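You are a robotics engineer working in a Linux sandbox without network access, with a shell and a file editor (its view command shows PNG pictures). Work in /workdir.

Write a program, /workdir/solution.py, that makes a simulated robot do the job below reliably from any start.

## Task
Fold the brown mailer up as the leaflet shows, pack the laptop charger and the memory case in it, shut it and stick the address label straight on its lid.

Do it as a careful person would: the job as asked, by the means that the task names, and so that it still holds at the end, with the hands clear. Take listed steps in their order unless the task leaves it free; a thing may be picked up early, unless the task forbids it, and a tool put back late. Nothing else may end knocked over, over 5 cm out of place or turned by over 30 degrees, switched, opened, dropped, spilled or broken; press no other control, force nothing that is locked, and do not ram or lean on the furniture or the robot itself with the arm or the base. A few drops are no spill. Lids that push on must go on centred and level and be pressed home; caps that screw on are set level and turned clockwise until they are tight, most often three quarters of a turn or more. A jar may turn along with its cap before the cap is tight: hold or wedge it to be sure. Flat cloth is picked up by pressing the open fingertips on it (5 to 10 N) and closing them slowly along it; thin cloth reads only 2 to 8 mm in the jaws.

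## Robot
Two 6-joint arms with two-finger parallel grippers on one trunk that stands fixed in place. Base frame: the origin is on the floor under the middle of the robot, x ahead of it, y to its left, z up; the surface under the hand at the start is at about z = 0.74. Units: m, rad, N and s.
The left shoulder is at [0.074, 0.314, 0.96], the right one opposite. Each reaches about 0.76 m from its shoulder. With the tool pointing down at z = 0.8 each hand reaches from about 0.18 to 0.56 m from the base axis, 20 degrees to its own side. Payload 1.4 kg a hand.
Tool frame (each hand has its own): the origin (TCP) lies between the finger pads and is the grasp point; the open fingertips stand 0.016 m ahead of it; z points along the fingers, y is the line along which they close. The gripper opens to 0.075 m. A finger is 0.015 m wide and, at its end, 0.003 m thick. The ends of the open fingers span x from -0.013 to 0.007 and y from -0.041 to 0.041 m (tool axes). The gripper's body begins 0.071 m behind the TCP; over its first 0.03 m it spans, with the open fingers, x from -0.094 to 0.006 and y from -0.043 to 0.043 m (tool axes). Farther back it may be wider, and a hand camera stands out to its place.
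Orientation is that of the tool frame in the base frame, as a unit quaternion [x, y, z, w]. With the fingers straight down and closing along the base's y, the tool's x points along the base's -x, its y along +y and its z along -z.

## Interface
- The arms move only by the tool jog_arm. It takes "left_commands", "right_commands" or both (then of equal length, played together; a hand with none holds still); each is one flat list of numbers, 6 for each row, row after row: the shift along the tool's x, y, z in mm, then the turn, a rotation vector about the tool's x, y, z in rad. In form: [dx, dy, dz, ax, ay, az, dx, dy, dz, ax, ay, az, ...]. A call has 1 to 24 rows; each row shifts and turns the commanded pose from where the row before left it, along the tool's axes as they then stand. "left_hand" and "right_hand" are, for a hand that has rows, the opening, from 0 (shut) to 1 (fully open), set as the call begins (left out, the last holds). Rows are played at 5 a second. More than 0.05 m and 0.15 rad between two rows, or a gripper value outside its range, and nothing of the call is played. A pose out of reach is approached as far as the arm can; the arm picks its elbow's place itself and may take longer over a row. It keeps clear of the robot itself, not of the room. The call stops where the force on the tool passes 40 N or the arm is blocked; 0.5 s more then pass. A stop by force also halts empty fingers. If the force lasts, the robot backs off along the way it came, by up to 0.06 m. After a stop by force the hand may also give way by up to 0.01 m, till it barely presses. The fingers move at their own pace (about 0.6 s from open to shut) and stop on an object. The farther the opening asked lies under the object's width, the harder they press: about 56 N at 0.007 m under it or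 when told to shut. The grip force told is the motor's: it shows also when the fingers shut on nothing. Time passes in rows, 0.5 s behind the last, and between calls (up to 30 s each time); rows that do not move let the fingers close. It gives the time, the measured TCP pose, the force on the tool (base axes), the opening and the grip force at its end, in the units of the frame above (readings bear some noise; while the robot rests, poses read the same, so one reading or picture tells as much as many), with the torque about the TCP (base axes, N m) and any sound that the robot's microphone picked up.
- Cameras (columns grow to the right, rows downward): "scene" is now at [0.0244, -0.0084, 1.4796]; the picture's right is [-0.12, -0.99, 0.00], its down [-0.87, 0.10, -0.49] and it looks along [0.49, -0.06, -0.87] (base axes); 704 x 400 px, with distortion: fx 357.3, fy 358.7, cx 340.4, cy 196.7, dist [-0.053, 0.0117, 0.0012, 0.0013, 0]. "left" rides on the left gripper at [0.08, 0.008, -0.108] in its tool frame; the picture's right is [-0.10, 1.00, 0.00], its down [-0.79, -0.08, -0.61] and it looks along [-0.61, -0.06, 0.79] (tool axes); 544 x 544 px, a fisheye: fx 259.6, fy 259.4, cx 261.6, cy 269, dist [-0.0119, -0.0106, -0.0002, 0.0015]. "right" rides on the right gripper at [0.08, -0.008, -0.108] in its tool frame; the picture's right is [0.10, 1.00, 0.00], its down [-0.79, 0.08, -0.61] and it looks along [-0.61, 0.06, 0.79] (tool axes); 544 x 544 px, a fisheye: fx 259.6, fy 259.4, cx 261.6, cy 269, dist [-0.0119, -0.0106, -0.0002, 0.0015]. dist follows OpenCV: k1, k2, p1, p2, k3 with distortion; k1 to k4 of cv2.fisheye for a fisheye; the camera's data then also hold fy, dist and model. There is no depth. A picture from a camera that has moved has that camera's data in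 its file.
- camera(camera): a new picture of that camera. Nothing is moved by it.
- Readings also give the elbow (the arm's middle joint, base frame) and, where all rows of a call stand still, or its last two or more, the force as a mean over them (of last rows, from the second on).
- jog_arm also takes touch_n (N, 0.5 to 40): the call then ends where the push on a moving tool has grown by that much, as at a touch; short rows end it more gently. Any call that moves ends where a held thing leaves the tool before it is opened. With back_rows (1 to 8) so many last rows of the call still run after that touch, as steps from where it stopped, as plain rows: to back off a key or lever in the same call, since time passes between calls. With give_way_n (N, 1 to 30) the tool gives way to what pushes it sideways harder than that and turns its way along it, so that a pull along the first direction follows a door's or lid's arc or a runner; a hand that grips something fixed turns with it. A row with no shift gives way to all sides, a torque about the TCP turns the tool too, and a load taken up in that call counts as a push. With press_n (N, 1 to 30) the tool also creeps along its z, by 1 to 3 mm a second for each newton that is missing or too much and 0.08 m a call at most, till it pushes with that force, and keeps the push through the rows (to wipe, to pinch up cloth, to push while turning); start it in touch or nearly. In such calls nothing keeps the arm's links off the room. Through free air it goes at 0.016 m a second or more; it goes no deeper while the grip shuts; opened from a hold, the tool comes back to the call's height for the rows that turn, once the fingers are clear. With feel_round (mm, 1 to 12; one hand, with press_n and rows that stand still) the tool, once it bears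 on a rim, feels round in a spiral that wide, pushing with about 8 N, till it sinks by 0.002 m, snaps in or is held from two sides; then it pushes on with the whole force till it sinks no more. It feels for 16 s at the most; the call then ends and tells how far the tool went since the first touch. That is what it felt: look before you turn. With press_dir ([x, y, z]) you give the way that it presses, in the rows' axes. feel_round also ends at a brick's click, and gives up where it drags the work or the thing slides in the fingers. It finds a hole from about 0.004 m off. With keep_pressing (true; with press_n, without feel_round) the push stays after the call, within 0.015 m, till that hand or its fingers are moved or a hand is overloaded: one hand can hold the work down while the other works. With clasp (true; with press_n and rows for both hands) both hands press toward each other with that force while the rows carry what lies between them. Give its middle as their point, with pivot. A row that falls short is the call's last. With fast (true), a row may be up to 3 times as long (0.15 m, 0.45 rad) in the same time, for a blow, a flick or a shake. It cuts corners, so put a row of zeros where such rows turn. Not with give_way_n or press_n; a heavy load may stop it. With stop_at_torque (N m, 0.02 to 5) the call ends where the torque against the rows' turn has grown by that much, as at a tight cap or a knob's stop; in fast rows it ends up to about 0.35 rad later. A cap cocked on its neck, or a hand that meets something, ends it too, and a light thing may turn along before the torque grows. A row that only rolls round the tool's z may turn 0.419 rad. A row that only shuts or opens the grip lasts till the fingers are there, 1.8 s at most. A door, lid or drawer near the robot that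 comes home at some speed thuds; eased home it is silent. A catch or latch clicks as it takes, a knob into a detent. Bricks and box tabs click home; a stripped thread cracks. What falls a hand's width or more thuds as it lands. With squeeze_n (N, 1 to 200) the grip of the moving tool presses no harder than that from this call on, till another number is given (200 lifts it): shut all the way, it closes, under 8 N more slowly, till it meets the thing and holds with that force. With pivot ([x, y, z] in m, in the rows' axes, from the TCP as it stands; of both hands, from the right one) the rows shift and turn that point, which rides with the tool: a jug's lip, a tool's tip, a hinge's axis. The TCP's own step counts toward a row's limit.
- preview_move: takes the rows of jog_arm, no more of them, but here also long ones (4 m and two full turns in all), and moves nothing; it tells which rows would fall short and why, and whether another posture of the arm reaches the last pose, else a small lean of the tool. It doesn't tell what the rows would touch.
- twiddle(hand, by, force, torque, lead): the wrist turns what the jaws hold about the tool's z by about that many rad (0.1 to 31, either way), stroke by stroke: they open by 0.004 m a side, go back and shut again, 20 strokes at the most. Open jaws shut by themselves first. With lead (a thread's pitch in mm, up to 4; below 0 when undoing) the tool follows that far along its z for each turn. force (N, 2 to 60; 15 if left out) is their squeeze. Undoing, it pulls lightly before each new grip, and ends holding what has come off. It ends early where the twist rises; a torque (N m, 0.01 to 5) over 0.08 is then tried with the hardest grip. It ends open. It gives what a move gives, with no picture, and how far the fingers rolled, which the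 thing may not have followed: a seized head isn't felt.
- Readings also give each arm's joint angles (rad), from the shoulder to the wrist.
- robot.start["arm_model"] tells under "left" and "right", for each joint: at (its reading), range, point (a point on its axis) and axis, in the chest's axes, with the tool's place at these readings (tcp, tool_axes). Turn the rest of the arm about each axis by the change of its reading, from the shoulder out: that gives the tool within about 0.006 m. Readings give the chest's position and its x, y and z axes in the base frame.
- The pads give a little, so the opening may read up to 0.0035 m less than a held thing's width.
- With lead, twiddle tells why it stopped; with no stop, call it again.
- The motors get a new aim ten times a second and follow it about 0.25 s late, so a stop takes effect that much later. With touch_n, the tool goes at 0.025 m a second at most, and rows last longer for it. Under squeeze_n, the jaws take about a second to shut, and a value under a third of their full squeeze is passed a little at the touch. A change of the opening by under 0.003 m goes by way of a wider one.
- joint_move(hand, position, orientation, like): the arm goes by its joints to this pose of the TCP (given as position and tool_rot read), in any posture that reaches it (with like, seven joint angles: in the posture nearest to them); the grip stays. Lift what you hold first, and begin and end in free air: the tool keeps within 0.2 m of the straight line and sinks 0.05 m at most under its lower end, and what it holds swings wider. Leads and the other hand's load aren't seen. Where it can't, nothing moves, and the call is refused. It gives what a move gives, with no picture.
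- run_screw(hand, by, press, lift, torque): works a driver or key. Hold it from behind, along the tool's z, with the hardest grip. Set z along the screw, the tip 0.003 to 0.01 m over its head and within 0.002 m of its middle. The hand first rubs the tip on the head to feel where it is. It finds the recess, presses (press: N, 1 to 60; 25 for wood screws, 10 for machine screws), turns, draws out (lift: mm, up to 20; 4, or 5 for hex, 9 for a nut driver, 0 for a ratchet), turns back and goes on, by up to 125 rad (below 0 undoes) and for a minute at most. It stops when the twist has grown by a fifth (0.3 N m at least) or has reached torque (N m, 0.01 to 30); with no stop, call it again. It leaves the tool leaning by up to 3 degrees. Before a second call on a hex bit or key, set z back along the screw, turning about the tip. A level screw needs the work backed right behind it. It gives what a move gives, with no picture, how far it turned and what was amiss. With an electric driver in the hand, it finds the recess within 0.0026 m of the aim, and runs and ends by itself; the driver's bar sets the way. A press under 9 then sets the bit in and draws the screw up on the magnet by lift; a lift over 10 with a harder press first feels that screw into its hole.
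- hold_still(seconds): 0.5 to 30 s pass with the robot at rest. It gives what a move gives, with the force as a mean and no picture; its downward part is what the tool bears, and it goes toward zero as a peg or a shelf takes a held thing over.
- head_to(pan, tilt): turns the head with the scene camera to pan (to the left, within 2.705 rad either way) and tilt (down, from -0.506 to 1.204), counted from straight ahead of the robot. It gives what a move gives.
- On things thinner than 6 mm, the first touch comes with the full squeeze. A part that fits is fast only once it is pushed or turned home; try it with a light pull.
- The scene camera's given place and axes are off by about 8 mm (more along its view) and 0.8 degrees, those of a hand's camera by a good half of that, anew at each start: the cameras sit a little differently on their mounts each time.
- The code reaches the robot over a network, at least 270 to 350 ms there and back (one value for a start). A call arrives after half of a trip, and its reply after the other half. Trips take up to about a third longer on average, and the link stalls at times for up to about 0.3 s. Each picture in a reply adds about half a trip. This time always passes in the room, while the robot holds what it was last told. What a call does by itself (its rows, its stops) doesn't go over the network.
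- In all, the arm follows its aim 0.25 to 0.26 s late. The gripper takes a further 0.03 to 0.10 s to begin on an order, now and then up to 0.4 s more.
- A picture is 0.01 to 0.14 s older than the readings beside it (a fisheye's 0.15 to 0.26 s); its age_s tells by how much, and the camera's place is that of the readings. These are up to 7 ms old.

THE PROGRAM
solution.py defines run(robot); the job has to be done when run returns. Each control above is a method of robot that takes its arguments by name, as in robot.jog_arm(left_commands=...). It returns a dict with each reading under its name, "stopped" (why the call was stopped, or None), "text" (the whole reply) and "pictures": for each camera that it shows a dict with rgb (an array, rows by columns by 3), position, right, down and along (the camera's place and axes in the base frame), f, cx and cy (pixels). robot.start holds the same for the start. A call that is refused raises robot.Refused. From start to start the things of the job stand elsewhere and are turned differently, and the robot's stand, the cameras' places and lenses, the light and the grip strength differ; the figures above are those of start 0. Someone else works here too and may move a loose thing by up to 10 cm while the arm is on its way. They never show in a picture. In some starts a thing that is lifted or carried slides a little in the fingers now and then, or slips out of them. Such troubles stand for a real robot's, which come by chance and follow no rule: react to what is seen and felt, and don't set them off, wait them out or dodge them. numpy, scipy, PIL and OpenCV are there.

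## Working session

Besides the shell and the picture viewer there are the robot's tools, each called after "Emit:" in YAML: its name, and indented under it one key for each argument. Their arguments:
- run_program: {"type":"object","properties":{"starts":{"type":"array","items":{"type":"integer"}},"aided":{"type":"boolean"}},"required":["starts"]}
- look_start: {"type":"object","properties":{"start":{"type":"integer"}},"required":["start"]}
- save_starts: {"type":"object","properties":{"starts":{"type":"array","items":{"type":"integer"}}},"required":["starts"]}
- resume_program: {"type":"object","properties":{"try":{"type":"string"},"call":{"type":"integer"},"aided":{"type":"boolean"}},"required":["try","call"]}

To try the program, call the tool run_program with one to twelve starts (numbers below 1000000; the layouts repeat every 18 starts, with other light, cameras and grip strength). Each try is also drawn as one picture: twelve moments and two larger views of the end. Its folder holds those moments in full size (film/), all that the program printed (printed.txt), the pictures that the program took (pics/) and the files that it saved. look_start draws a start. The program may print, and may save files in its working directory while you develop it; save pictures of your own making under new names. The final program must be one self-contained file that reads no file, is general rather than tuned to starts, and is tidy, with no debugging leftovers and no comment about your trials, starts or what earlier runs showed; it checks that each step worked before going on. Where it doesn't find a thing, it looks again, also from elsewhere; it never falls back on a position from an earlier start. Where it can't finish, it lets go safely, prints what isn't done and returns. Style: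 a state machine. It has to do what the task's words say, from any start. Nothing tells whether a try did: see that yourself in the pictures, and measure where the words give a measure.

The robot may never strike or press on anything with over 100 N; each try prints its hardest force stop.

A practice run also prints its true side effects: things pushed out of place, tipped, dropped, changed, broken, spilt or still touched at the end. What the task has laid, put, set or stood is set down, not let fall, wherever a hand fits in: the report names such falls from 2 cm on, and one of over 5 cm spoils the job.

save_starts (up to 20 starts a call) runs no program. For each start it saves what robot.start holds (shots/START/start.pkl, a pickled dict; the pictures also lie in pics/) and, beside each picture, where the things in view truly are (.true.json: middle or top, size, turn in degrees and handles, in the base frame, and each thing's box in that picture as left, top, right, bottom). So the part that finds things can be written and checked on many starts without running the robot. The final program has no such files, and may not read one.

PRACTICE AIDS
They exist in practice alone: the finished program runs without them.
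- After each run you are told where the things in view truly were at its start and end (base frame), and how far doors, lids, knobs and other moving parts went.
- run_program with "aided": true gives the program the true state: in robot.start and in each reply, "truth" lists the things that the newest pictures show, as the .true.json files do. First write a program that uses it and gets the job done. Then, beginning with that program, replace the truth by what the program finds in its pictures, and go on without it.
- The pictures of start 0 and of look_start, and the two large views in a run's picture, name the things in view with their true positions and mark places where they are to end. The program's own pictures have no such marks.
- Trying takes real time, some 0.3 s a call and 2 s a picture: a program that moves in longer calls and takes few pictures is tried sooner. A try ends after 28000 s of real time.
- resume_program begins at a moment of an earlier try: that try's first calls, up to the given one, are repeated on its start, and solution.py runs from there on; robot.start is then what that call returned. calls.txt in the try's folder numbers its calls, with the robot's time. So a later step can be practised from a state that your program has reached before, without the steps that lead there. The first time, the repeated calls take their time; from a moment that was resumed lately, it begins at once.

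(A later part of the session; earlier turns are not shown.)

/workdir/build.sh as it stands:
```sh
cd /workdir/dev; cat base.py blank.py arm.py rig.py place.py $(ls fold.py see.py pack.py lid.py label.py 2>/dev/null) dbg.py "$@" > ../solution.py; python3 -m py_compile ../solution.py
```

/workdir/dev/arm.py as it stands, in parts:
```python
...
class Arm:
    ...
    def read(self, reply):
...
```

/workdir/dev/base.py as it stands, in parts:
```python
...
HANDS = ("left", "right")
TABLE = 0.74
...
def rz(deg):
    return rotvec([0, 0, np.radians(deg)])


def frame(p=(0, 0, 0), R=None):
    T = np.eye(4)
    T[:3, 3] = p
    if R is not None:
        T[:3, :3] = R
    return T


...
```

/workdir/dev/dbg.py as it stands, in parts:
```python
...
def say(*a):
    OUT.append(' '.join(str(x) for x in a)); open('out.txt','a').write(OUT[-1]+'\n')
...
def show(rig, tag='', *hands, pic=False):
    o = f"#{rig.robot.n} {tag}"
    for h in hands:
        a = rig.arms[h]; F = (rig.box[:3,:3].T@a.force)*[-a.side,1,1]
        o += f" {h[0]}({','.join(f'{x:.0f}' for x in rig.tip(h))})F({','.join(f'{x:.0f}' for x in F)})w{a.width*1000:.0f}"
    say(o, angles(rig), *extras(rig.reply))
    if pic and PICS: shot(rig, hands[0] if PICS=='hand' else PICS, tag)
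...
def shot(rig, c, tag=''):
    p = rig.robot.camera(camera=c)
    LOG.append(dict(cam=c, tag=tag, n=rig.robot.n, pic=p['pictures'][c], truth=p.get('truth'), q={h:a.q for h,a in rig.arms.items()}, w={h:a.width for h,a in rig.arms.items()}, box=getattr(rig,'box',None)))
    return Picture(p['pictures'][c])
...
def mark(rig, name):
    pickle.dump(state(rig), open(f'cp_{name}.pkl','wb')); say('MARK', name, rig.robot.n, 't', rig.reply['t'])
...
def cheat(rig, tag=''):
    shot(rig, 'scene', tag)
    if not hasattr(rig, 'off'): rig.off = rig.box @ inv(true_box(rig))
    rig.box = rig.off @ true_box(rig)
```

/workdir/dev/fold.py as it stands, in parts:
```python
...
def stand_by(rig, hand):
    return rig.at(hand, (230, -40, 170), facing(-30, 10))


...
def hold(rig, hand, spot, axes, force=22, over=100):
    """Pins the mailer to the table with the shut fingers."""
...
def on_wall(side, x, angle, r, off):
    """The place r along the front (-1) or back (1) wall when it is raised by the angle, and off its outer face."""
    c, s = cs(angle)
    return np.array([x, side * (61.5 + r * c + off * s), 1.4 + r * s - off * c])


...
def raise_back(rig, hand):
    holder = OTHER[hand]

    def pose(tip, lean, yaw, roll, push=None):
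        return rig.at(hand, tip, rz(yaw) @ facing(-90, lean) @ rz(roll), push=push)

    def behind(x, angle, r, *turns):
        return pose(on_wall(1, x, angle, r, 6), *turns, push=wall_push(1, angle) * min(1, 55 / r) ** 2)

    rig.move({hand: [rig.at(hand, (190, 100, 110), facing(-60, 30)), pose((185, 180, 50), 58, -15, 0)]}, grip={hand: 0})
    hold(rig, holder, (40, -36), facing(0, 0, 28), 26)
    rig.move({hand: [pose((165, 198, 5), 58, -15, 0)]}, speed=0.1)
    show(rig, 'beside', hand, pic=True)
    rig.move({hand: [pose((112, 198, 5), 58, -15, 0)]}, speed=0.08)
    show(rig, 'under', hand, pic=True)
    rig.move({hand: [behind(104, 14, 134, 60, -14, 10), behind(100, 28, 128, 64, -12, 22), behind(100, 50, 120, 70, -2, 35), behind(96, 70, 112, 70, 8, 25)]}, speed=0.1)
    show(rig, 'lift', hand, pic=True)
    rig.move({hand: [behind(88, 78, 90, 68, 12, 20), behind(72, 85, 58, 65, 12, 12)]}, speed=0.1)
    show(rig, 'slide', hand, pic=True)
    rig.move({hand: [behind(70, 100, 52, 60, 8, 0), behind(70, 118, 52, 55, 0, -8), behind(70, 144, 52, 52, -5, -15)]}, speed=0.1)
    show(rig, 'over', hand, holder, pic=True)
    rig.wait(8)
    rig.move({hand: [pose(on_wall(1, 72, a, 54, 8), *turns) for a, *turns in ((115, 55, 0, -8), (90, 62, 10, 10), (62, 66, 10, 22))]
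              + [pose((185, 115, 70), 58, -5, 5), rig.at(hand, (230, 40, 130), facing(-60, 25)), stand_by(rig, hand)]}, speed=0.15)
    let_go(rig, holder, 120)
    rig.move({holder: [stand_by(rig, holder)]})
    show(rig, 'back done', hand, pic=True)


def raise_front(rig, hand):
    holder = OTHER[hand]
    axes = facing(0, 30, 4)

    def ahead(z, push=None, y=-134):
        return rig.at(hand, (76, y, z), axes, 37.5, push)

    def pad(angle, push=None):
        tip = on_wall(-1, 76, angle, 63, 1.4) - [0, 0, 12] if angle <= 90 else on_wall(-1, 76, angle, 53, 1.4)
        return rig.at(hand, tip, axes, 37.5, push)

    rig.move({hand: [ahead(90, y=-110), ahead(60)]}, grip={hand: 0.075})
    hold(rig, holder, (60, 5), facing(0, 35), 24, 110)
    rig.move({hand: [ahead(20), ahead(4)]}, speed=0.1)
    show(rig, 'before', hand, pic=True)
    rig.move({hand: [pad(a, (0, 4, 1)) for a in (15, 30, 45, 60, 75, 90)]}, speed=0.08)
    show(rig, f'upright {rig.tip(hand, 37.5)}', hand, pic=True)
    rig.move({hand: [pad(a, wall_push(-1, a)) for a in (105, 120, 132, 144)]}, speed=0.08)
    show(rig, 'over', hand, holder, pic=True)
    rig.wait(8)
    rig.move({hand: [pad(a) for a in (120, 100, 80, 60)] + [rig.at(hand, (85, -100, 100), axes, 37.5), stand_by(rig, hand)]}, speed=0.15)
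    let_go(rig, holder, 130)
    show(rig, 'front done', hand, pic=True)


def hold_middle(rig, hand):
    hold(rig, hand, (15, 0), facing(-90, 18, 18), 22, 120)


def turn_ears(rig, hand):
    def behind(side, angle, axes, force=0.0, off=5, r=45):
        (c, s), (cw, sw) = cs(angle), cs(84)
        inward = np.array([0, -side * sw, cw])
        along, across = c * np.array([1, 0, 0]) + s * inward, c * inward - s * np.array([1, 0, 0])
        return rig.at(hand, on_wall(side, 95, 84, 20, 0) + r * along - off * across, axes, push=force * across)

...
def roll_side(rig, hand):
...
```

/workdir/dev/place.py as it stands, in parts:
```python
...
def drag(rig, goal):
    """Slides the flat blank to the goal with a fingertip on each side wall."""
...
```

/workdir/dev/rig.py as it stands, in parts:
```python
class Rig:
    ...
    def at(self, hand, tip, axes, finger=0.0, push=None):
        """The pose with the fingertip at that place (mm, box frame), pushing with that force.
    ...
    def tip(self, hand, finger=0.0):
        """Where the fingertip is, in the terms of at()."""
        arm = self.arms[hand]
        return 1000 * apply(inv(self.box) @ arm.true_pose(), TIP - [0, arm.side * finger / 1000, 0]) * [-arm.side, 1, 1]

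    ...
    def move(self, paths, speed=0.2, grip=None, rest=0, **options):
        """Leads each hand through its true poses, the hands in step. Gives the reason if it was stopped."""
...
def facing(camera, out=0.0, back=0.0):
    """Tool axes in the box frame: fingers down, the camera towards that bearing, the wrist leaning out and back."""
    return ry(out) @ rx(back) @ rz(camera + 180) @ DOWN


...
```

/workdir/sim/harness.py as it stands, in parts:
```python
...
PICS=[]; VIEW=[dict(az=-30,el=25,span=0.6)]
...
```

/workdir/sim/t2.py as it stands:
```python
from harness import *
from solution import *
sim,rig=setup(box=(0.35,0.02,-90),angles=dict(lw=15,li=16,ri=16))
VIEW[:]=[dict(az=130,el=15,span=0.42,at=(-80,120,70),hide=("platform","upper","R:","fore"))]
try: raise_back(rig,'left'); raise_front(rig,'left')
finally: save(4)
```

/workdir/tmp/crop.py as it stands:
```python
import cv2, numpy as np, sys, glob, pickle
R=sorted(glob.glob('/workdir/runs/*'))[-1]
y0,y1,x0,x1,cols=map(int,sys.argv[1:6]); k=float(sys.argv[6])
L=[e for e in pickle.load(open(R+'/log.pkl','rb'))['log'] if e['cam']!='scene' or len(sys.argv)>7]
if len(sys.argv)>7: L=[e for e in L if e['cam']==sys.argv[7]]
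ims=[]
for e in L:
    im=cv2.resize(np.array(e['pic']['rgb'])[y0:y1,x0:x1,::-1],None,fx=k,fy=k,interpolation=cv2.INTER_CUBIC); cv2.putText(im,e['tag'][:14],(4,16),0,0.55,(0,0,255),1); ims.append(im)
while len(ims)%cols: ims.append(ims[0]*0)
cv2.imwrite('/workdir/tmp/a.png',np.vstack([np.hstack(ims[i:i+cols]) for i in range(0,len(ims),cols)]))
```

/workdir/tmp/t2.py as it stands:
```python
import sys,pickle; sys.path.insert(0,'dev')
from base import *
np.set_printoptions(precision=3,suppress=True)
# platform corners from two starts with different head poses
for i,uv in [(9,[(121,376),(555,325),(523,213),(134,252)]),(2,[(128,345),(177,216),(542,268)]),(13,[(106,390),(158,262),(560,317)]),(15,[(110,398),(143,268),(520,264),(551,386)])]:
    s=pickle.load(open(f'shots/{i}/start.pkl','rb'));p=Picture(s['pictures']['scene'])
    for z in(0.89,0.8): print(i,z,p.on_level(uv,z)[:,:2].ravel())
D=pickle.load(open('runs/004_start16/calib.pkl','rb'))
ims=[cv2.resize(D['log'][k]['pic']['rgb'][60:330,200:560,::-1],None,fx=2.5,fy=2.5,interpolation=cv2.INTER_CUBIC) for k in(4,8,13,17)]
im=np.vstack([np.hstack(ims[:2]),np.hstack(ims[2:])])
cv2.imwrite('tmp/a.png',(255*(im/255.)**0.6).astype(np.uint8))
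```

```bash
cd /workdir; python3 - <<'E'
s=open('dev/fold.py').read()
s=s.replace("pose((185, 180, 50), 58, -15, 0)","pose((185, 180, 50), 58, -28, 0)").replace("pose((165, 198, 5), 58, -15, 0)","pose((165, 192, 5), 58, -28, 0)").replace("pose((112, 198, 5), 58, -15, 0)","pose((112, 198, 5), 58, -28, 0)")
s=s.replace("behind(104, 14, 134, 60, -14, 10), behind(100, 28, 128, 64, -12, 22), behind(100, 50, 120, 70, -2, 35)","behind(104, 14, 134, 60, -24, 10), behind(100, 28, 128, 64, -18, 22), behind(100, 50, 120, 70, -4, 35)")
s=s.replace("hold(rig, holder, (60, 5), facing(0, 35), 24, 110)","hold(rig, holder, (8, 20), facing(-90, 18, 18), 22, 120)")
s=s.replace("    rig.move({hand: [pad(a, (0, 4, 1)) for a in (15, 30, 45, 60, 75, 90)]}, speed=0.08)\n","""    for a in (15, 30, 45, 60, 75, 90):
        rig.move({hand: [pad(a, (0, 3, 1))]}, speed=0.08)
        show(rig, f'{a} {rig.tip(hand, 37.5)}', hand, holder)
""")
open('dev/fold.py','w').write(s)
E
cat > dev/exp8.py <<'E'
RESUME = '/workdir/runs/034_start16/cp_fnick.pkl'; PICS=None
def go(rig):
    L, R = HANDS
    say(rig.box[:3,3]*1000)
    drag(rig, rig.off @ frame([0.345,0.02,TABLE], rz(-90))); rig.move({h: [stand_by(rig, h)] for h in HANDS}); cheat(rig); show(rig); mark(rig, 'placed')
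    raise_back(rig, L); cheat(rig, 'back'); mark(rig, 'back')
    raise_front(rig, L); rig.move({R: [stand_by(rig, R)]}); cheat(rig, 'front'); show(rig); mark(rig, 'front')
E
./build.sh exp8.py;  sed -i 's/angles=dict(lw=15/angles=dict(F=20,lw=15/' sim/t2.py; cd sim; python3 t2.py | cut -c1-220
```

```text
 11 hold r(39,-35,4)F(0,1,26)w-0 F=19 li=16 lw=15 ri=16 BOX(-1,2,-0,0,0,-0) R:f~base:15 
 13 beside l(165,191,5)F(0,-3,2)w0  R:f~base:13 
 14 under l(117,200,4)F(2,-1,1)w-0 lw=32 R:f~base:31 L:f~lw:5 L:f1~lw:8 L:f2~lw:2 
 18 lift l(101,109,105)F(-0,-4,1)w0 B=55 L=24 L:f2~lw:2 R:f~base:25 L:f~lw:3 
 20 slide l(70,76,70)F(3,7,2)w-0 B=84 L=16 lw=17 L:f~lw:9 R:f~base:28 L:f~L:6 
 22 over l(68,21,45)F(3,8,11)w-0 r(39,-35,4)F(-0,0,27)w-0 B=141 L=-15 T=-10 lbe=-5 rbe=-5 L:f~L:8 R:f~base:29 L:f~B:12 R:j5~T:1 
 35 back done l(230,-39,170)F(0,3,0)w0 B=74 L=12 T=-0 lbe=-0 rbe=-0 L:f~B:12 R:j5~T:1 R:f~base:29 
 44 hold r(6,22,5)F(0,-0,22)w-0 B=69 BOX(-1,3,-0,-0,-0,0) R:bod~L:0 R:f~base:23 
 45 before l(77,-96,7)F(1,1,3)w75  R:bod~L:0 R:f~base:24 
 47 15 [  73.5 -117.8    6.8] l(75,-80,10)F(1,-6,2)w75 r(6,22,5)F(0,-0,22)w-0  R:f~base:24 L:pad~F:3 
 48 30 [  73.6 -110.4   21.8] l(75,-73,25)F(-1,-3,-2)w75 r(6,22,5)F(0,-0,22)w-0 F=35 L:pad~F:3 R:f~base:24 
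 49 45 [ 73.7 -98.9  34.7] l(75,-62,38)F(-1,-2,-4)w75 r(6,22,5)F(0,-0,22)w-0 F=51 L:pad~F:2 R:bod~L:0 R:f~base:24 
 50 60 [ 74.3 -87.5  44.5] l(75,-50,48)F(-2,-3,-4)w75 r(6,22,5)F(0,-0,22)w-0 F=63 L:pad~F:5 R:bod~L:0 R:f~base:24 
 51 75 [ 74.6 -75.6  50.3] l(76,-38,53)F(-1,-5,-2)w75 r(6,22,5)F(0,-0,22)w-0 F=75 L:pad~F:2 R:bod~L:0 R:f~base:24 
 53 90 [ 74.7 -63.4  52.6] l(76,-26,55)F(-0,-6,-1)w75 r(6,22,5)F(0,-0,22)w-0 F=87 L:pad~F:3 R:f~base:24 
 53 upright [ 74.7 -63.4  52.6] l(76,-26,55)F(-0,-6,-1)w75   
 55 over l(77,16,38)F(1,-9,11)w75 r(6,22,5)F(0,-0,23)w-0 F=141 lfe=-5 rfe=-5 L:pad~F:5 R:bod~L:0 R:f~base:24 L:f~F:12 
 62 front done l(230,-40,170)F(-0,-3,-1)w75 F=75 B=74 lfe=-0 rfe=-0 BOX(-1,4,-0,-0,-0,1) L:f~F:12 R:bod~L:0 R:f~base:24 L:pad~F:3 
```

```bash
cd /workdir; sed -i 's/hold(rig, holder, (8, 20), facing(-90, 18, 18), 22, 120)/hold(rig, holder, (8, 15), facing(-90, 18, 20), 22, 120)/' dev/fold.py; ./build.sh exp8.py
```

```text
(no output)
```

Emit:
resume_program:
  try: "034_start16"
  call: 102
  aided: true

```text
start 16: the program ran to its end; ended at 288 s after 38 calls; force stops 1, the hardest at 40 N; side effects: none; picture: runs/036_start16/film.png
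truly, at the start (base frame, m): brown mailer middle [0.334, -0.023, 0.741], turned -93.0 degrees; laptop charger middle [0.292, 0.352, 0.751], turned -82.0 degrees; brown mailer inside top [0.338, -0.023, 0.743], turned -93.0 degrees; memory case middle [0.493, 0.331, 0.748], turned -21.0 degrees; address label middle [0.476, -0.287, 0.815], turned -76.0 degrees; new keyboard middle [0.41, -0.565, 0.751], turned 0.0 degrees; retaining cap middle [0.431, -0.696, 0.767], turned -90.0 degrees; brown mailer left inner wall middle [0.345, 0.176, 0.741], turned to 0.0 degrees (shut 90.0, open 0.0); brown mailer left front ear middle [0.249, 0.104, 0.741], turned to -0.0 degrees (shut 90.0, open 0.0); brown mailer left wall top middle [0.343, 0.142, 0.741], turned to 0.0 degrees (shut 90.0, open 0.0); brown mailer left outer wall middle [0.341, 0.107, 0.741], turned to 0.0 degrees (shut 90.0, open 0.0); label feeder middle [0.501, -0.281, 0.777], turned -76.0 degrees; steel bracket middle [0.475, -0.707, 0.765], turned -90.0 degrees; retaining cap middle [0.519, -0.696, 0.767], turned -90.0 degrees; brown mailer right inner wall middle [0.323, -0.222, 0.741], turned to 0.0 degrees (shut 90.0, open 0.0); brown mailer left back ear middle [0.432, 0.094, 0.741], turned to 0.0 degrees (shut 90.0, open 0.0)
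truly, at the end (base frame, m): brown mailer middle [0.36, 0.01, 0.741], turned -96.0 degrees; laptop charger middle [0.292, 0.352, 0.751], turned -82.0 degrees; brown mailer inside top [0.364, 0.01, 0.743], turned -96.0 degrees; memory case middle [0.493, 0.331, 0.748], turned -21.0 degrees; address label middle [0.476, -0.287, 0.815], turned -76.0 degrees; brown mailer left inner wall middle [0.38, 0.208, 0.75], turned to 14.9 degrees (shut 90.0, open 0.0); brown mailer right inner wall middle [0.34, -0.187, 0.75], turned to 14.8 degrees (shut 90.0, open 0.0); brown mailer left lid wing middle [0.456, 0.11, 0.864], turned to 19.9 degrees (shut 90.0, open 0.0); brown mailer left front ear middle [0.306, 0.139, 0.771], turned to -0.7 degrees (shut 90.0, open 0.0); brown mailer right front ear middle [0.281, -0.105, 0.771], turned to -0.7 degrees (shut 90.0, open 0.0); brown mailer right lid wing middle [0.441, -0.109, 0.861], turned to 0.1 degrees (shut 90.0, open 0.0); brown mailer left wall top middle [0.376, 0.174, 0.742], turned to 0.3 degrees (shut 90.0, open 0.0); brown mailer right wall top middle [0.343, -0.154, 0.742], turned to 0.8 degrees (shut 90.0, open 0.0); brown mailer left outer wall middle [0.373, 0.14, 0.742], turned to 0.0 degrees (shut 90.0, open 0.0); brown mailer right outer wall middle [0.346, -0.119, 0.742], turned to 0.0 degrees (shut 90.0, open 0.0); brown mailer left back ear middle [0.439, 0.125, 0.771], turned to -0.5 degrees (shut 90.0, open 0.0)
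truly, parts that move: brown mailer left inner wall turns from 90 (shut) to 0 (open) degrees: 0 at the start, 0 to 14.9 on the way, 14.9 at the end; brown mailer left front ear turns from 90 (shut) to 0 (open) degrees: -0 at the start, -7.1 to 0.4 on the way, -0.7 at the end; brown mailer left wall top turns from 90 (shut) to 0 (open) degrees: 0 at the start, -0.1 to 0.4 on the way, 0.3 at the end; brown mailer left outer wall turns from 90 (shut) to 0 (open) degrees: 0 at the start, 0 to 0.4 on the way, 0 at the end; brown mailer right inner wall turns from 90 (shut) to 0 (open) degrees: 0 at the start, 0 to 14.9 on the way, 14.8 at the end; brown mailer left back ear turns from 90 (shut) to 0 (open) degrees: 0 at the start, -14.1 to 0.4 on the way, -0.5 at the end; brown mailer right wall top turns from 90 (shut) to 0 (open) degrees: 0.1 at the start, 0.1 to 0.9 on the way, 0.8 at the end; brown mailer right front ear turns from 90 (shut) to 0 (open) degrees: 0.3 at the start, -7.1 to 0.3 on the way, -0.7 at the end
```

```bash
cd /workdir; R=$(ls -d runs/* | tail -1); cat $R/out.txt
```

```text
[371.3   5.1 740. ]
#104 down l(130,32,3)F(-0,1,3)w0 r(133,35,9)F(-0,0,-1)w0 li=15 ri=15 |361,8,-95 stopped in row 3 (left hand): the force on the tool passed its limit at 40 N (the readings are from after the stop); the commanded pose is now the measured one
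#105 dragged l(122,51,3)F(-3,4,10)w0 r(135,29,2)F(5,1,9)w0 li=15 ri=15 |357,12,-95
#106 off l(135,34,120)F(-0,-1,-1)w0 r(133,34,119)F(3,-4,-1)w0 li=15 ri=15 |357,12,-95
#108  li=15 ri=15 |357,12,-95
MARK placed 108 t 207.5
#112 hold r(40,-39,-1)F(-0,-1,24)w0 F=26 lw=15 ri=15 |358,12,-95
#113 beside l(165,192,4)F(-1,-4,2)w0 F=26 lw=15 ri=15 |358,12,-95
#114 under l(122,199,2)F(2,-1,2)w0 F=26 lw=25 ri=15 |358,11,-95
#115 lift l(100,112,97)F(4,11,-3)w0 B=59 F=26 L=8 lw=31 |358,11,-95
#116 slide l(85,81,65)F(7,6,2)w0 B=78 F=26 L=2 lw=20 |358,11,-95
#117 over l(84,19,44)F(12,3,16)w0 r(42,-39,-1)F(-1,-0,24)w0 B=139 F=26 L=-20 lbe=-8 li=15 lw=20 |358,10,-95
#122 back done l(230,-39,168)F(-1,3,0)w0 li=15 lw=20 ri=15 |358,9,-96
MARK back 123 t 248.9
#127 hold r(9,15,1)F(4,-4,24)w0 B=80 F=26 L=-9 |359,10,-96
#128 before l(79,-100,5)F(1,0,3)w74 B=80 F=26 L=-9 li=15 |359,10,-96
#129 15 [  77.1 -116.1    6.9] l(78,-79,10)F(0,-3,0)w75 r(8,15,1)F(4,-2,23)w0 B=80 F=26 L=-9 li=15 |359,10,-96
#130 30 [  77.7 -111.    22.6] l(79,-74,26)F(-0,-2,-4)w75 r(8,15,1)F(3,-1,23)w0 B=80 F=37 L=-9 li=15 |359,10,-96
#131 45 [  78.5 -107.    31.9] l(80,-70,34)F(-0,-2,-2)w75 r(8,15,1)F(3,-2,22)w0 B=80 F=44 L=-9 li=15 |359,10,-96
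#132 60 [  79.7 -100.8   41.2] l(81,-63,43)F(0,-4,-2)w75 r(8,15,1)F(3,-2,23)w0 B=80 F=51 L=-9 li=15 |359,10,-96
#133 75 [ 80.6 -92.7  46.5] l(82,-55,47)F(1,-9,-0)w75 r(8,15,1)F(3,-3,22)w0 B=80 F=60 L=-9 li=15 |359,10,-96
#134 90 [ 80.9 -79.8  52.7] l(82,-42,53)F(1,-6,1)w75 r(8,15,1)F(2,-2,22)w0 B=80 F=72 L=-9 li=15 |359,10,-96
#134 upright [ 80.9 -79.8  52.7] l(82,-42,53)F(1,-6,1)w75 B=80 F=72 L=-9 li=15 |359,10,-96
#135 over l(84,11,36)F(-1,-6,5)w75 r(8,15,1)F(3,-2,23)w0 B=80 F=137 lfe=-4 li=15 lw=20 rfe=-4 |359,10,-96
#138 front done l(232,-41,169)F(0,-2,-0)w74 B=79 F=82 L=-9 li=15 lw=20 |360,10,-96
#140  li=15 lw=20 ri=15 |360,10,-96
MARK front 140 t 287.4
```

```bash
cd /workdir; sed -i 's/hold(rig, hand, (15, 0), facing(-90, 18, 18), 22, 120)/hold(rig, hand, (15, 5), facing(-90, 18, 18), 22, 120)/' dev/fold.py; cat > dev/exp8.py <<'E'
RESUME = '/workdir/runs/036_start16/cp_front.pkl'; PICS=None
def go(rig):
    global PICS
    L, R = HANDS
    hold_middle(rig, R); turn_ears(rig, L); shot(rig, 'scene', 'ears'); show(rig); mark(rig, 'ears')
    PICS = 'hand'
    roll_side(rig, L); shot(rig, 'scene', 'side'); show(rig)
E
./build.sh exp8.py
```

```text
(no output)
```

Emit:
resume_program:
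  try: "036_start16"
  call: 140
  aided: true

```text
start 16: the program ran to its end; ended at 344 s after 35 calls; force stops 1, the hardest at 40 N; side effects: return box is still touched; return box left inner is still touched; picture: runs/037_start16/film.png
truly, at the start (base frame, m): brown mailer middle [0.334, -0.023, 0.741], turned -93.0 degrees; laptop charger middle [0.292, 0.352, 0.751], turned -82.0 degrees; brown mailer inside top [0.338, -0.023, 0.743], turned -93.0 degrees; memory case middle [0.493, 0.331, 0.748], turned -21.0 degrees; address label middle [0.476, -0.287, 0.815], turned -76.0 degrees; new keyboard middle [0.41, -0.565, 0.751], turned 0.0 degrees; retaining cap middle [0.431, -0.696, 0.767], turned -90.0 degrees; brown mailer left inner wall middle [0.345, 0.176, 0.741], turned to 0.0 degrees (shut 90.0, open 0.0); brown mailer left front ear middle [0.249, 0.104, 0.741], turned to -0.0 degrees (shut 90.0, open 0.0); brown mailer left wall top middle [0.343, 0.142, 0.741], turned to 0.0 degrees (shut 90.0, open 0.0); brown mailer left outer wall middle [0.341, 0.107, 0.741], turned to 0.0 degrees (shut 90.0, open 0.0); label feeder middle [0.501, -0.281, 0.777], turned -76.0 degrees; steel bracket middle [0.475, -0.707, 0.765], turned -90.0 degrees; retaining cap middle [0.519, -0.696, 0.767], turned -90.0 degrees; brown mailer right inner wall middle [0.323, -0.222, 0.741], turned to 0.0 degrees (shut 90.0, open 0.0); brown mailer left back ear middle [0.432, 0.094, 0.741], turned to 0.0 degrees (shut 90.0, open 0.0)
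truly, at the end (base frame, m): brown mailer middle [0.361, 0.011, 0.741], turned -96.0 degrees; laptop charger middle [0.292, 0.352, 0.751], turned -82.0 degrees; brown mailer inside top [0.365, 0.011, 0.743], turned -96.0 degrees; memory case middle [0.493, 0.331, 0.748], turned -21.0 degrees; address label middle [0.476, -0.287, 0.815], turned -76.0 degrees; brown mailer left inner wall middle [0.369, 0.092, 0.83], turned to 41.4 degrees (shut 90.0, open 0.0); brown mailer left wall top middle [0.372, 0.117, 0.807], turned to 18.5 degrees (shut 90.0, open 0.0); brown mailer front wall middle [0.287, 0.019, 0.77], turned to 65.4 degrees (shut 90.0, open 0.0); brown mailer back wall middle [0.436, 0.004, 0.77], turned to 63.1 degrees (shut 90.0, open 0.0); brown mailer left outer wall middle [0.371, 0.113, 0.773], turned to 82.4 degrees (shut 90.0, open 0.0); brown mailer left front ear middle [0.322, 0.113, 0.78], turned to 86.0 degrees (shut 90.0, open 0.0); brown mailer left back ear middle [0.421, 0.103, 0.781], turned to 85.7 degrees (shut 90.0, open 0.0); brown mailer right outer wall middle [0.347, -0.118, 0.742], turned to 0.0 degrees (shut 90.0, open 0.0); brown mailer left lid wing middle [0.49, 0.108, 0.852], turned to 19.8 degrees (shut 90.0, open 0.0); brown mailer right front ear middle [0.274, -0.103, 0.769], turned to -0.7 degrees (shut 90.0, open 0.0); brown mailer right back ear middle [0.423, -0.118, 0.768], turned to -0.5 degrees (shut 90.0, open 0.0)
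truly, parts that move: brown mailer left inner wall turns from 90 (shut) to 0 (open) degrees: 0 at the start, 0 to 69.1 on the way, 41.4 at the end; brown mailer left front ear turns from 90 (shut) to 0 (open) degrees: -0 at the start, -7.1 to 156.2 on the way, 86 at the end; brown mailer left wall top turns from 90 (shut) to 0 (open) degrees: 0 at the start, -0.1 to 33.6 on the way, 18.5 at the end; brown mailer left outer wall turns from 90 (shut) to 0 (open) degrees: 0 at the start, 0 to 103.7 on the way, 82.4 at the end; brown mailer right inner wall turns from 90 (shut) to 0 (open) degrees: 0 at the start, 0 to 14.9 on the way, 14.8 at the end; brown mailer left back ear turns from 90 (shut) to 0 (open) degrees: 0 at the start, -14.1 to 153.1 on the way, 85.7 at the end; brown mailer right wall top turns from 90 (shut) to 0 (open) degrees: 0.1 at the start, 0.1 to 0.9 on the way, 0.8 at the end; brown mailer right front ear turns from 90 (shut) to 0 (open) degrees: 0.3 at the start, -7.1 to 0.3 on the way, -0.7 at the end
```

```bash
cd /workdir; R=$(ls -d runs/* | tail -1); cat $R/out.txt; python3 tmp/crop.py 60 400 80 480 4 0.9 left
```

```text
#143 hold r(15,2,1)F(6,-2,25)w0 B=79 F=82 L=-9 |360,11,-96
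#144 behind l(140,83,18)F(1,4,0)w0 B=79 F=82 L=-9 li=15 lw=20 |360,11,-96
#145 back ear l(57,45,27)F(1,-1,1)w0 B=67 F=82 L=-9 lbe=153 lw=20 |360,11,-96
#147 ahead l(142,-91,16)F(1,-1,2)w0 B=67 F=82 lbe=82 li=15 |360,11,-96
#148 front ear l(56,-41,21)F(0,3,-1)w0 B=67 F=76 lbe=82 lfe=156 li=15 |360,11,-96
#149 ears done l(149,-22,98)F(1,-4,-1)w0 B=67 F=76 lbe=82 lfe=84 li=15 lw=20 |360,11,-96
#150  B=67 F=76 lbe=82 lfe=84 li=15 lw=20 |360,11,-96
MARK ears 150 t 315.7
#152 under l(226,-4,4)F(4,1,-1)w0 B=67 F=76 lbe=82 lfe=84 li=15 |360,11,-96
#154 up l(95,-1,102)F(2,-2,0)w0 B=67 F=76 lbe=86 lfe=88 li=27 lo=83 lt=8 lw=20 |360,11,-96
#157 roll l(126,-1,71)F(1,1,-1)w73 B=67 F=76 lbe=89 lfe=89 li=18 lo=90 lt=3 lw=20 |360,11,-96
#159 roll l(103,-2,64)F(4,1,2)w68 B=67 F=75 lbe=110 lfe=129 li=32 lo=98 lt=14 lw=20 |360,11,-96
#161 roll l(77,-1,60)F(3,-0,3)w58 B=65 F=72 lbe=128 lfe=143 li=35 lo=102 lt=34 lw=20 |361,11,-96
#163 roll l(72,1,55)F(3,-3,5)w51 B=65 F=68 lbe=125 lfe=134 li=51 lo=102 lt=33 lw=20 |361,11,-96
#165 roll l(70,2,55)F(4,-3,11)w46 B=64 F=66 lbe=125 lfe=134 li=65 lo=103 lt=26 lw=20 |361,11,-96
#167 roll l(72,3,60)F(5,-7,17)w37 B=65 F=66 lbe=125 lfe=133 li=68 lo=103 lt=24 lw=20 |361,11,-96
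#169 roll l(75,6,64)F(3,-7,22)w26 B=65 F=65 lbe=129 lfe=135 li=69 lo=104 lt=22 lw=20 |361,11,-96
#171 shut l(77,7,64)F(3,-6,20)w21 B=65 F=64 lbe=129 lfe=134 li=69 lo=104 lt=22 lw=20 |361,11,-96
#174 side done l(95,2,98)F(2,-3,-1)w30 B=63 F=65 lbe=86 lfe=86 li=41 lo=82 lt=18 lw=20 |361,11,-96
#175  B=63 F=65 lbe=86 lfe=86 li=41 lo=82 lt=18 lw=20 |361,11,-96
```

View /workdir/tmp/a.png

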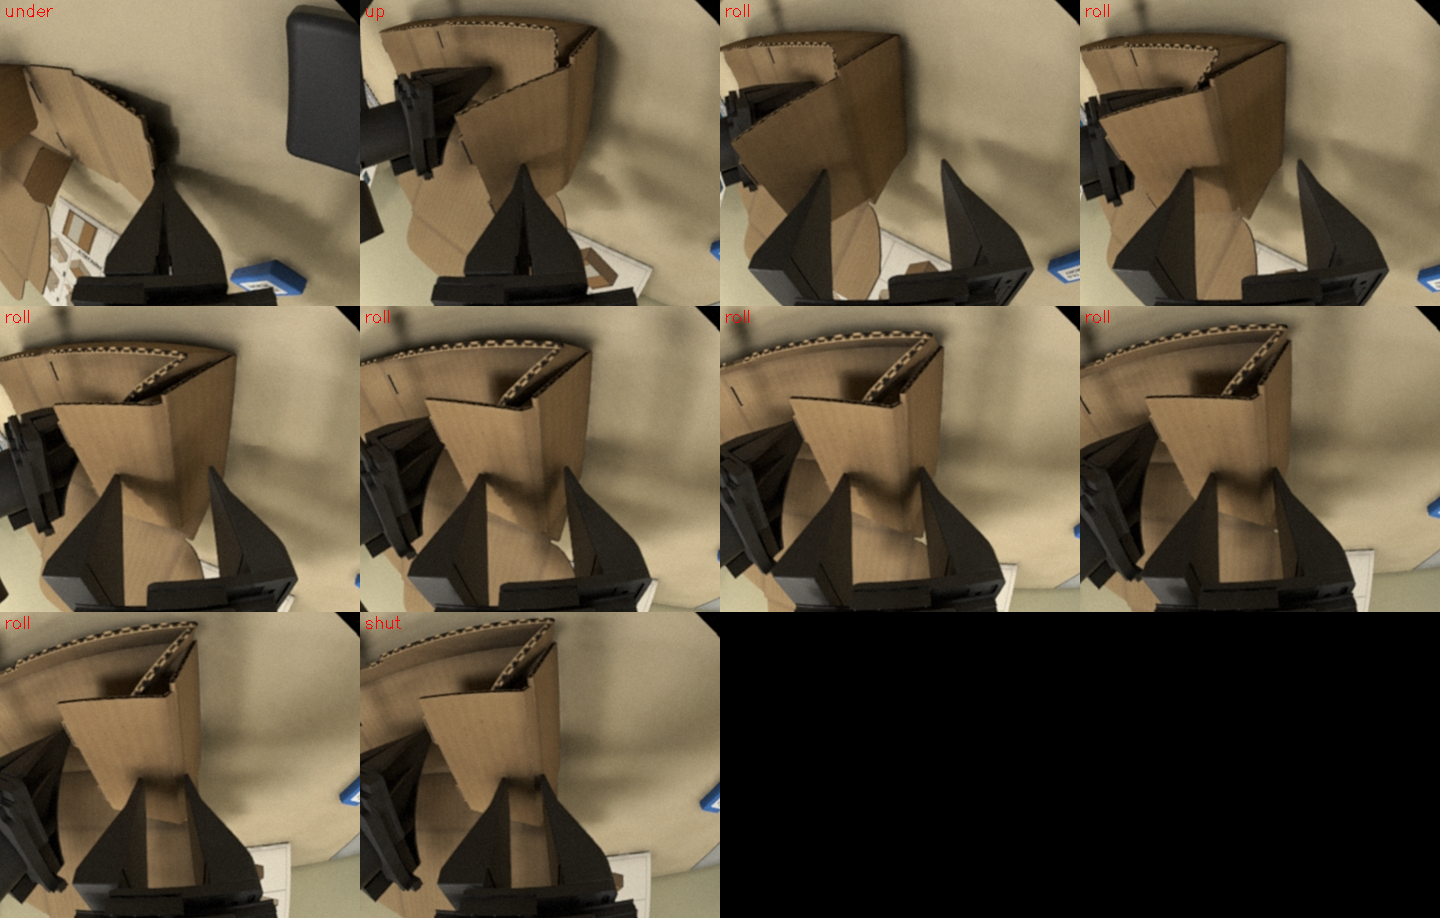

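```bash
cd /workdir; cat > dev/exp8.py <<'E'
RESUME = '/workdir/runs/037_start16/cp_ears.pkl'; PICS=None
def go(rig):
    L, R = HANDS; hand = L
    def pose(tip, lean, yaw, roll, push=None):
        return rig.at(hand, tip, rz(yaw) @ facing(-90, lean) @ rz(roll), push=push)
    rig.move({L: [rig.at(hand, (190, 100, 110), facing(-60, 30)), pose((160, 130, 60), 58, -5, 5), pose(on_wall(1, 75, 60, 50, 12), 62, 8, 15)]})
    show(rig, 'behind', L)
    for a, f in ((80, 1), (90, 2), (95, 4), (100, 8)):
        rig.move({L: [pose(on_wall(1, 75, a, 50, 6), 62, 8, 10, (0, -f, 0))]}, speed=0.06, rest=2); show(rig, f'push{a}', L)
        rig.move({L: [pose(on_wall(1, 75, 60, 50, 12), 62, 8, 15)]}, speed=0.1); show(rig, 'off', L)
E
./build.sh exp8.py
```

```text
(no output)
```

Emit:
resume_program:
  try: "037_start16"
  call: 150
  aided: true

```text
start 16: the program ran to its end; ended at 334 s after 9 calls; force stops 0; side effects: return box is still touched; picture: runs/038_start16/film.png
truly, at the start (base frame, m): brown mailer middle [0.334, -0.023, 0.741], turned -93.0 degrees; laptop charger middle [0.292, 0.352, 0.751], turned -82.0 degrees; brown mailer inside top [0.338, -0.023, 0.743], turned -93.0 degrees; memory case middle [0.493, 0.331, 0.748], turned -21.0 degrees; address label middle [0.476, -0.287, 0.815], turned -76.0 degrees; new keyboard middle [0.41, -0.565, 0.751], turned 0.0 degrees; retaining cap middle [0.431, -0.696, 0.767], turned -90.0 degrees; brown mailer left inner wall middle [0.345, 0.176, 0.741], turned to 0.0 degrees (shut 90.0, open 0.0); brown mailer left front ear middle [0.249, 0.104, 0.741], turned to -0.0 degrees (shut 90.0, open 0.0); brown mailer left wall top middle [0.343, 0.142, 0.741], turned to 0.0 degrees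 (shut 90.0, open 0.0); brown mailer left outer wall middle [0.341, 0.107, 0.741], turned to 0.0 degrees (shut 90.0, open 0.0); label feeder middle [0.501, -0.281, 0.777], turned -76.0 degrees; steel bracket middle [0.475, -0.707, 0.765], turned -90.0 degrees; retaining cap middle [0.519, -0.696, 0.767], turned -90.0 degrees; brown mailer right inner wall middle [0.323, -0.222, 0.741], turned to 0.0 degrees (shut 90.0, open 0.0); brown mailer left back ear middle [0.432, 0.094, 0.741], turned to 0.0 degrees (shut 90.0, open 0.0)
truly, at the end (base frame, m): brown mailer middle [0.36, 0.012, 0.741], turned -95.0 degrees; laptop charger middle [0.292, 0.352, 0.751], turned -82.0 degrees; brown mailer inside top [0.364, 0.012, 0.743], turned -95.0 degrees; memory case middle [0.493, 0.331, 0.748], turned -21.0 degrees; address label middle [0.476, -0.287, 0.815], turned -76.0 degrees; brown mailer left back ear middle [0.408, 0.107, 0.776], turned to 82.3 degrees (shut 90.0, open 0.0); brown mailer back wall middle [0.426, 0.006, 0.773], turned to 80.0 degrees (shut 90.0, open 0.0); brown mailer front wall middle [0.291, 0.018, 0.772], turned to 76.2 degrees (shut 90.0, open 0.0); brown mailer left lid wing middle [0.455, 0.113, 0.863], turned to 19.9 degrees (shut 90.0, open 0.0); brown mailer lid middle [0.452, 0.004, 0.86], turned to -10.1 degrees (shut 90.0, open 0.0); brown mailer right outer wall middle [0.348, -0.117, 0.741], turned to 0.0 degrees (shut 90.0, open 0.0); brown mailer left outer wall middle [0.371, 0.141, 0.742], turned to 0.0 degrees (shut 90.0, open 0.0); brown mailer right back ear middle [0.415, -0.116, 0.771], turned to -0.5 degrees (shut 90.0, open 0.0); brown mailer right front ear middle [0.28, -0.104, 0.771], turned to -0.7 degrees (shut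 90.0, open 0.0); brown mailer left front ear middle [0.326, 0.113, 0.777], turned to 84.1 degrees (shut 90.0, open 0.0); brown mailer left wall top middle [0.374, 0.176, 0.742], turned to 0.3 degrees (shut 90.0, open 0.0)
truly, parts that move: brown mailer left inner wall turns from 90 (shut) to 0 (open) degrees: 0 at the start, 0 to 14.9 on the way, 14.9 at the end; brown mailer left front ear turns from 90 (shut) to 0 (open) degrees: -0 at the start, -0.7 to 156.2 on the way, 84.1 at the end; brown mailer left wall top turns from 90 (shut) to 0 (open) degrees: 0 at the start, 0 to 0.3 on the way, 0.3 at the end; brown mailer left outer wall turns from 90 (shut) to 0 (open) degrees: 0 at the start, 0 to 0 on the way, 0 at the end; brown mailer right inner wall turns from 90 (shut) to 0 (open) degrees: 0 at the start, 0 to 14.8 on the way, 14.8 at the end; brown mailer left back ear turns from 90 (shut) to 0 (open) degrees: 0 at the start, -0.5 to 153.1 on the way, 82.3 at the end; brown mailer left lid wing turns from 90 (shut) to 0 (open) degrees: 19.9 at the start, 19.9 to 20 on the way, 19.9 at the end; brown mailer right front ear turns from 90 (shut) to 0 (open) degrees: -0.7 at the start, -0.7 to -0.7 on the way, -0.7 at the end
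```

```bash
cd /workdir; R=$(ls -d runs/* | tail -1); cat $R/out.txt
```

```text
#151 behind l(76,99,41)F(-0,-3,1)w0 B=67 F=76 L=-9 lbe=82 lfe=84 lw=20 |360,11,-96
#152 push80 l(76,75,46)F(0,-1,0)w0 B=82 F=76 L=-9 lbe=82 lfe=84 lw=20 |360,11,-96
#153 off l(74,96,40)F(-1,-10,2)w0 B=80 F=76 L=-9 lbe=82 lfe=84 lw=20 |360,11,-96
#154 push90 l(76,70,46)F(-1,-2,-1)w0 B=87 F=76 L=-10 lbe=82 lfe=84 lw=20 |360,11,-96
#155 off l(76,96,37)F(-2,-4,1)w0 B=80 F=76 L=-10 lbe=82 lfe=84 lw=20 |360,11,-96
#156 push95 l(76,68,40)F(-1,-0,-2)w0 B=88 F=76 L=-12 lbe=82 lfe=84 lw=20 |360,12,-96
#157 off l(74,97,39)F(0,-3,0)w0 B=80 F=76 L=-10 lbe=82 lfe=84 lw=20 |360,12,-96
#158 push100 l(76,65,38)F(0,7,-1)w0 B=88 F=76 L=-12 lbe=82 lfe=84 lw=20 |360,12,-95
#159 off l(75,101,43)F(-1,-2,2)w0 B=80 F=76 L=-10 lbe=82 lfe=84 lw=20 |360,12,-95
```

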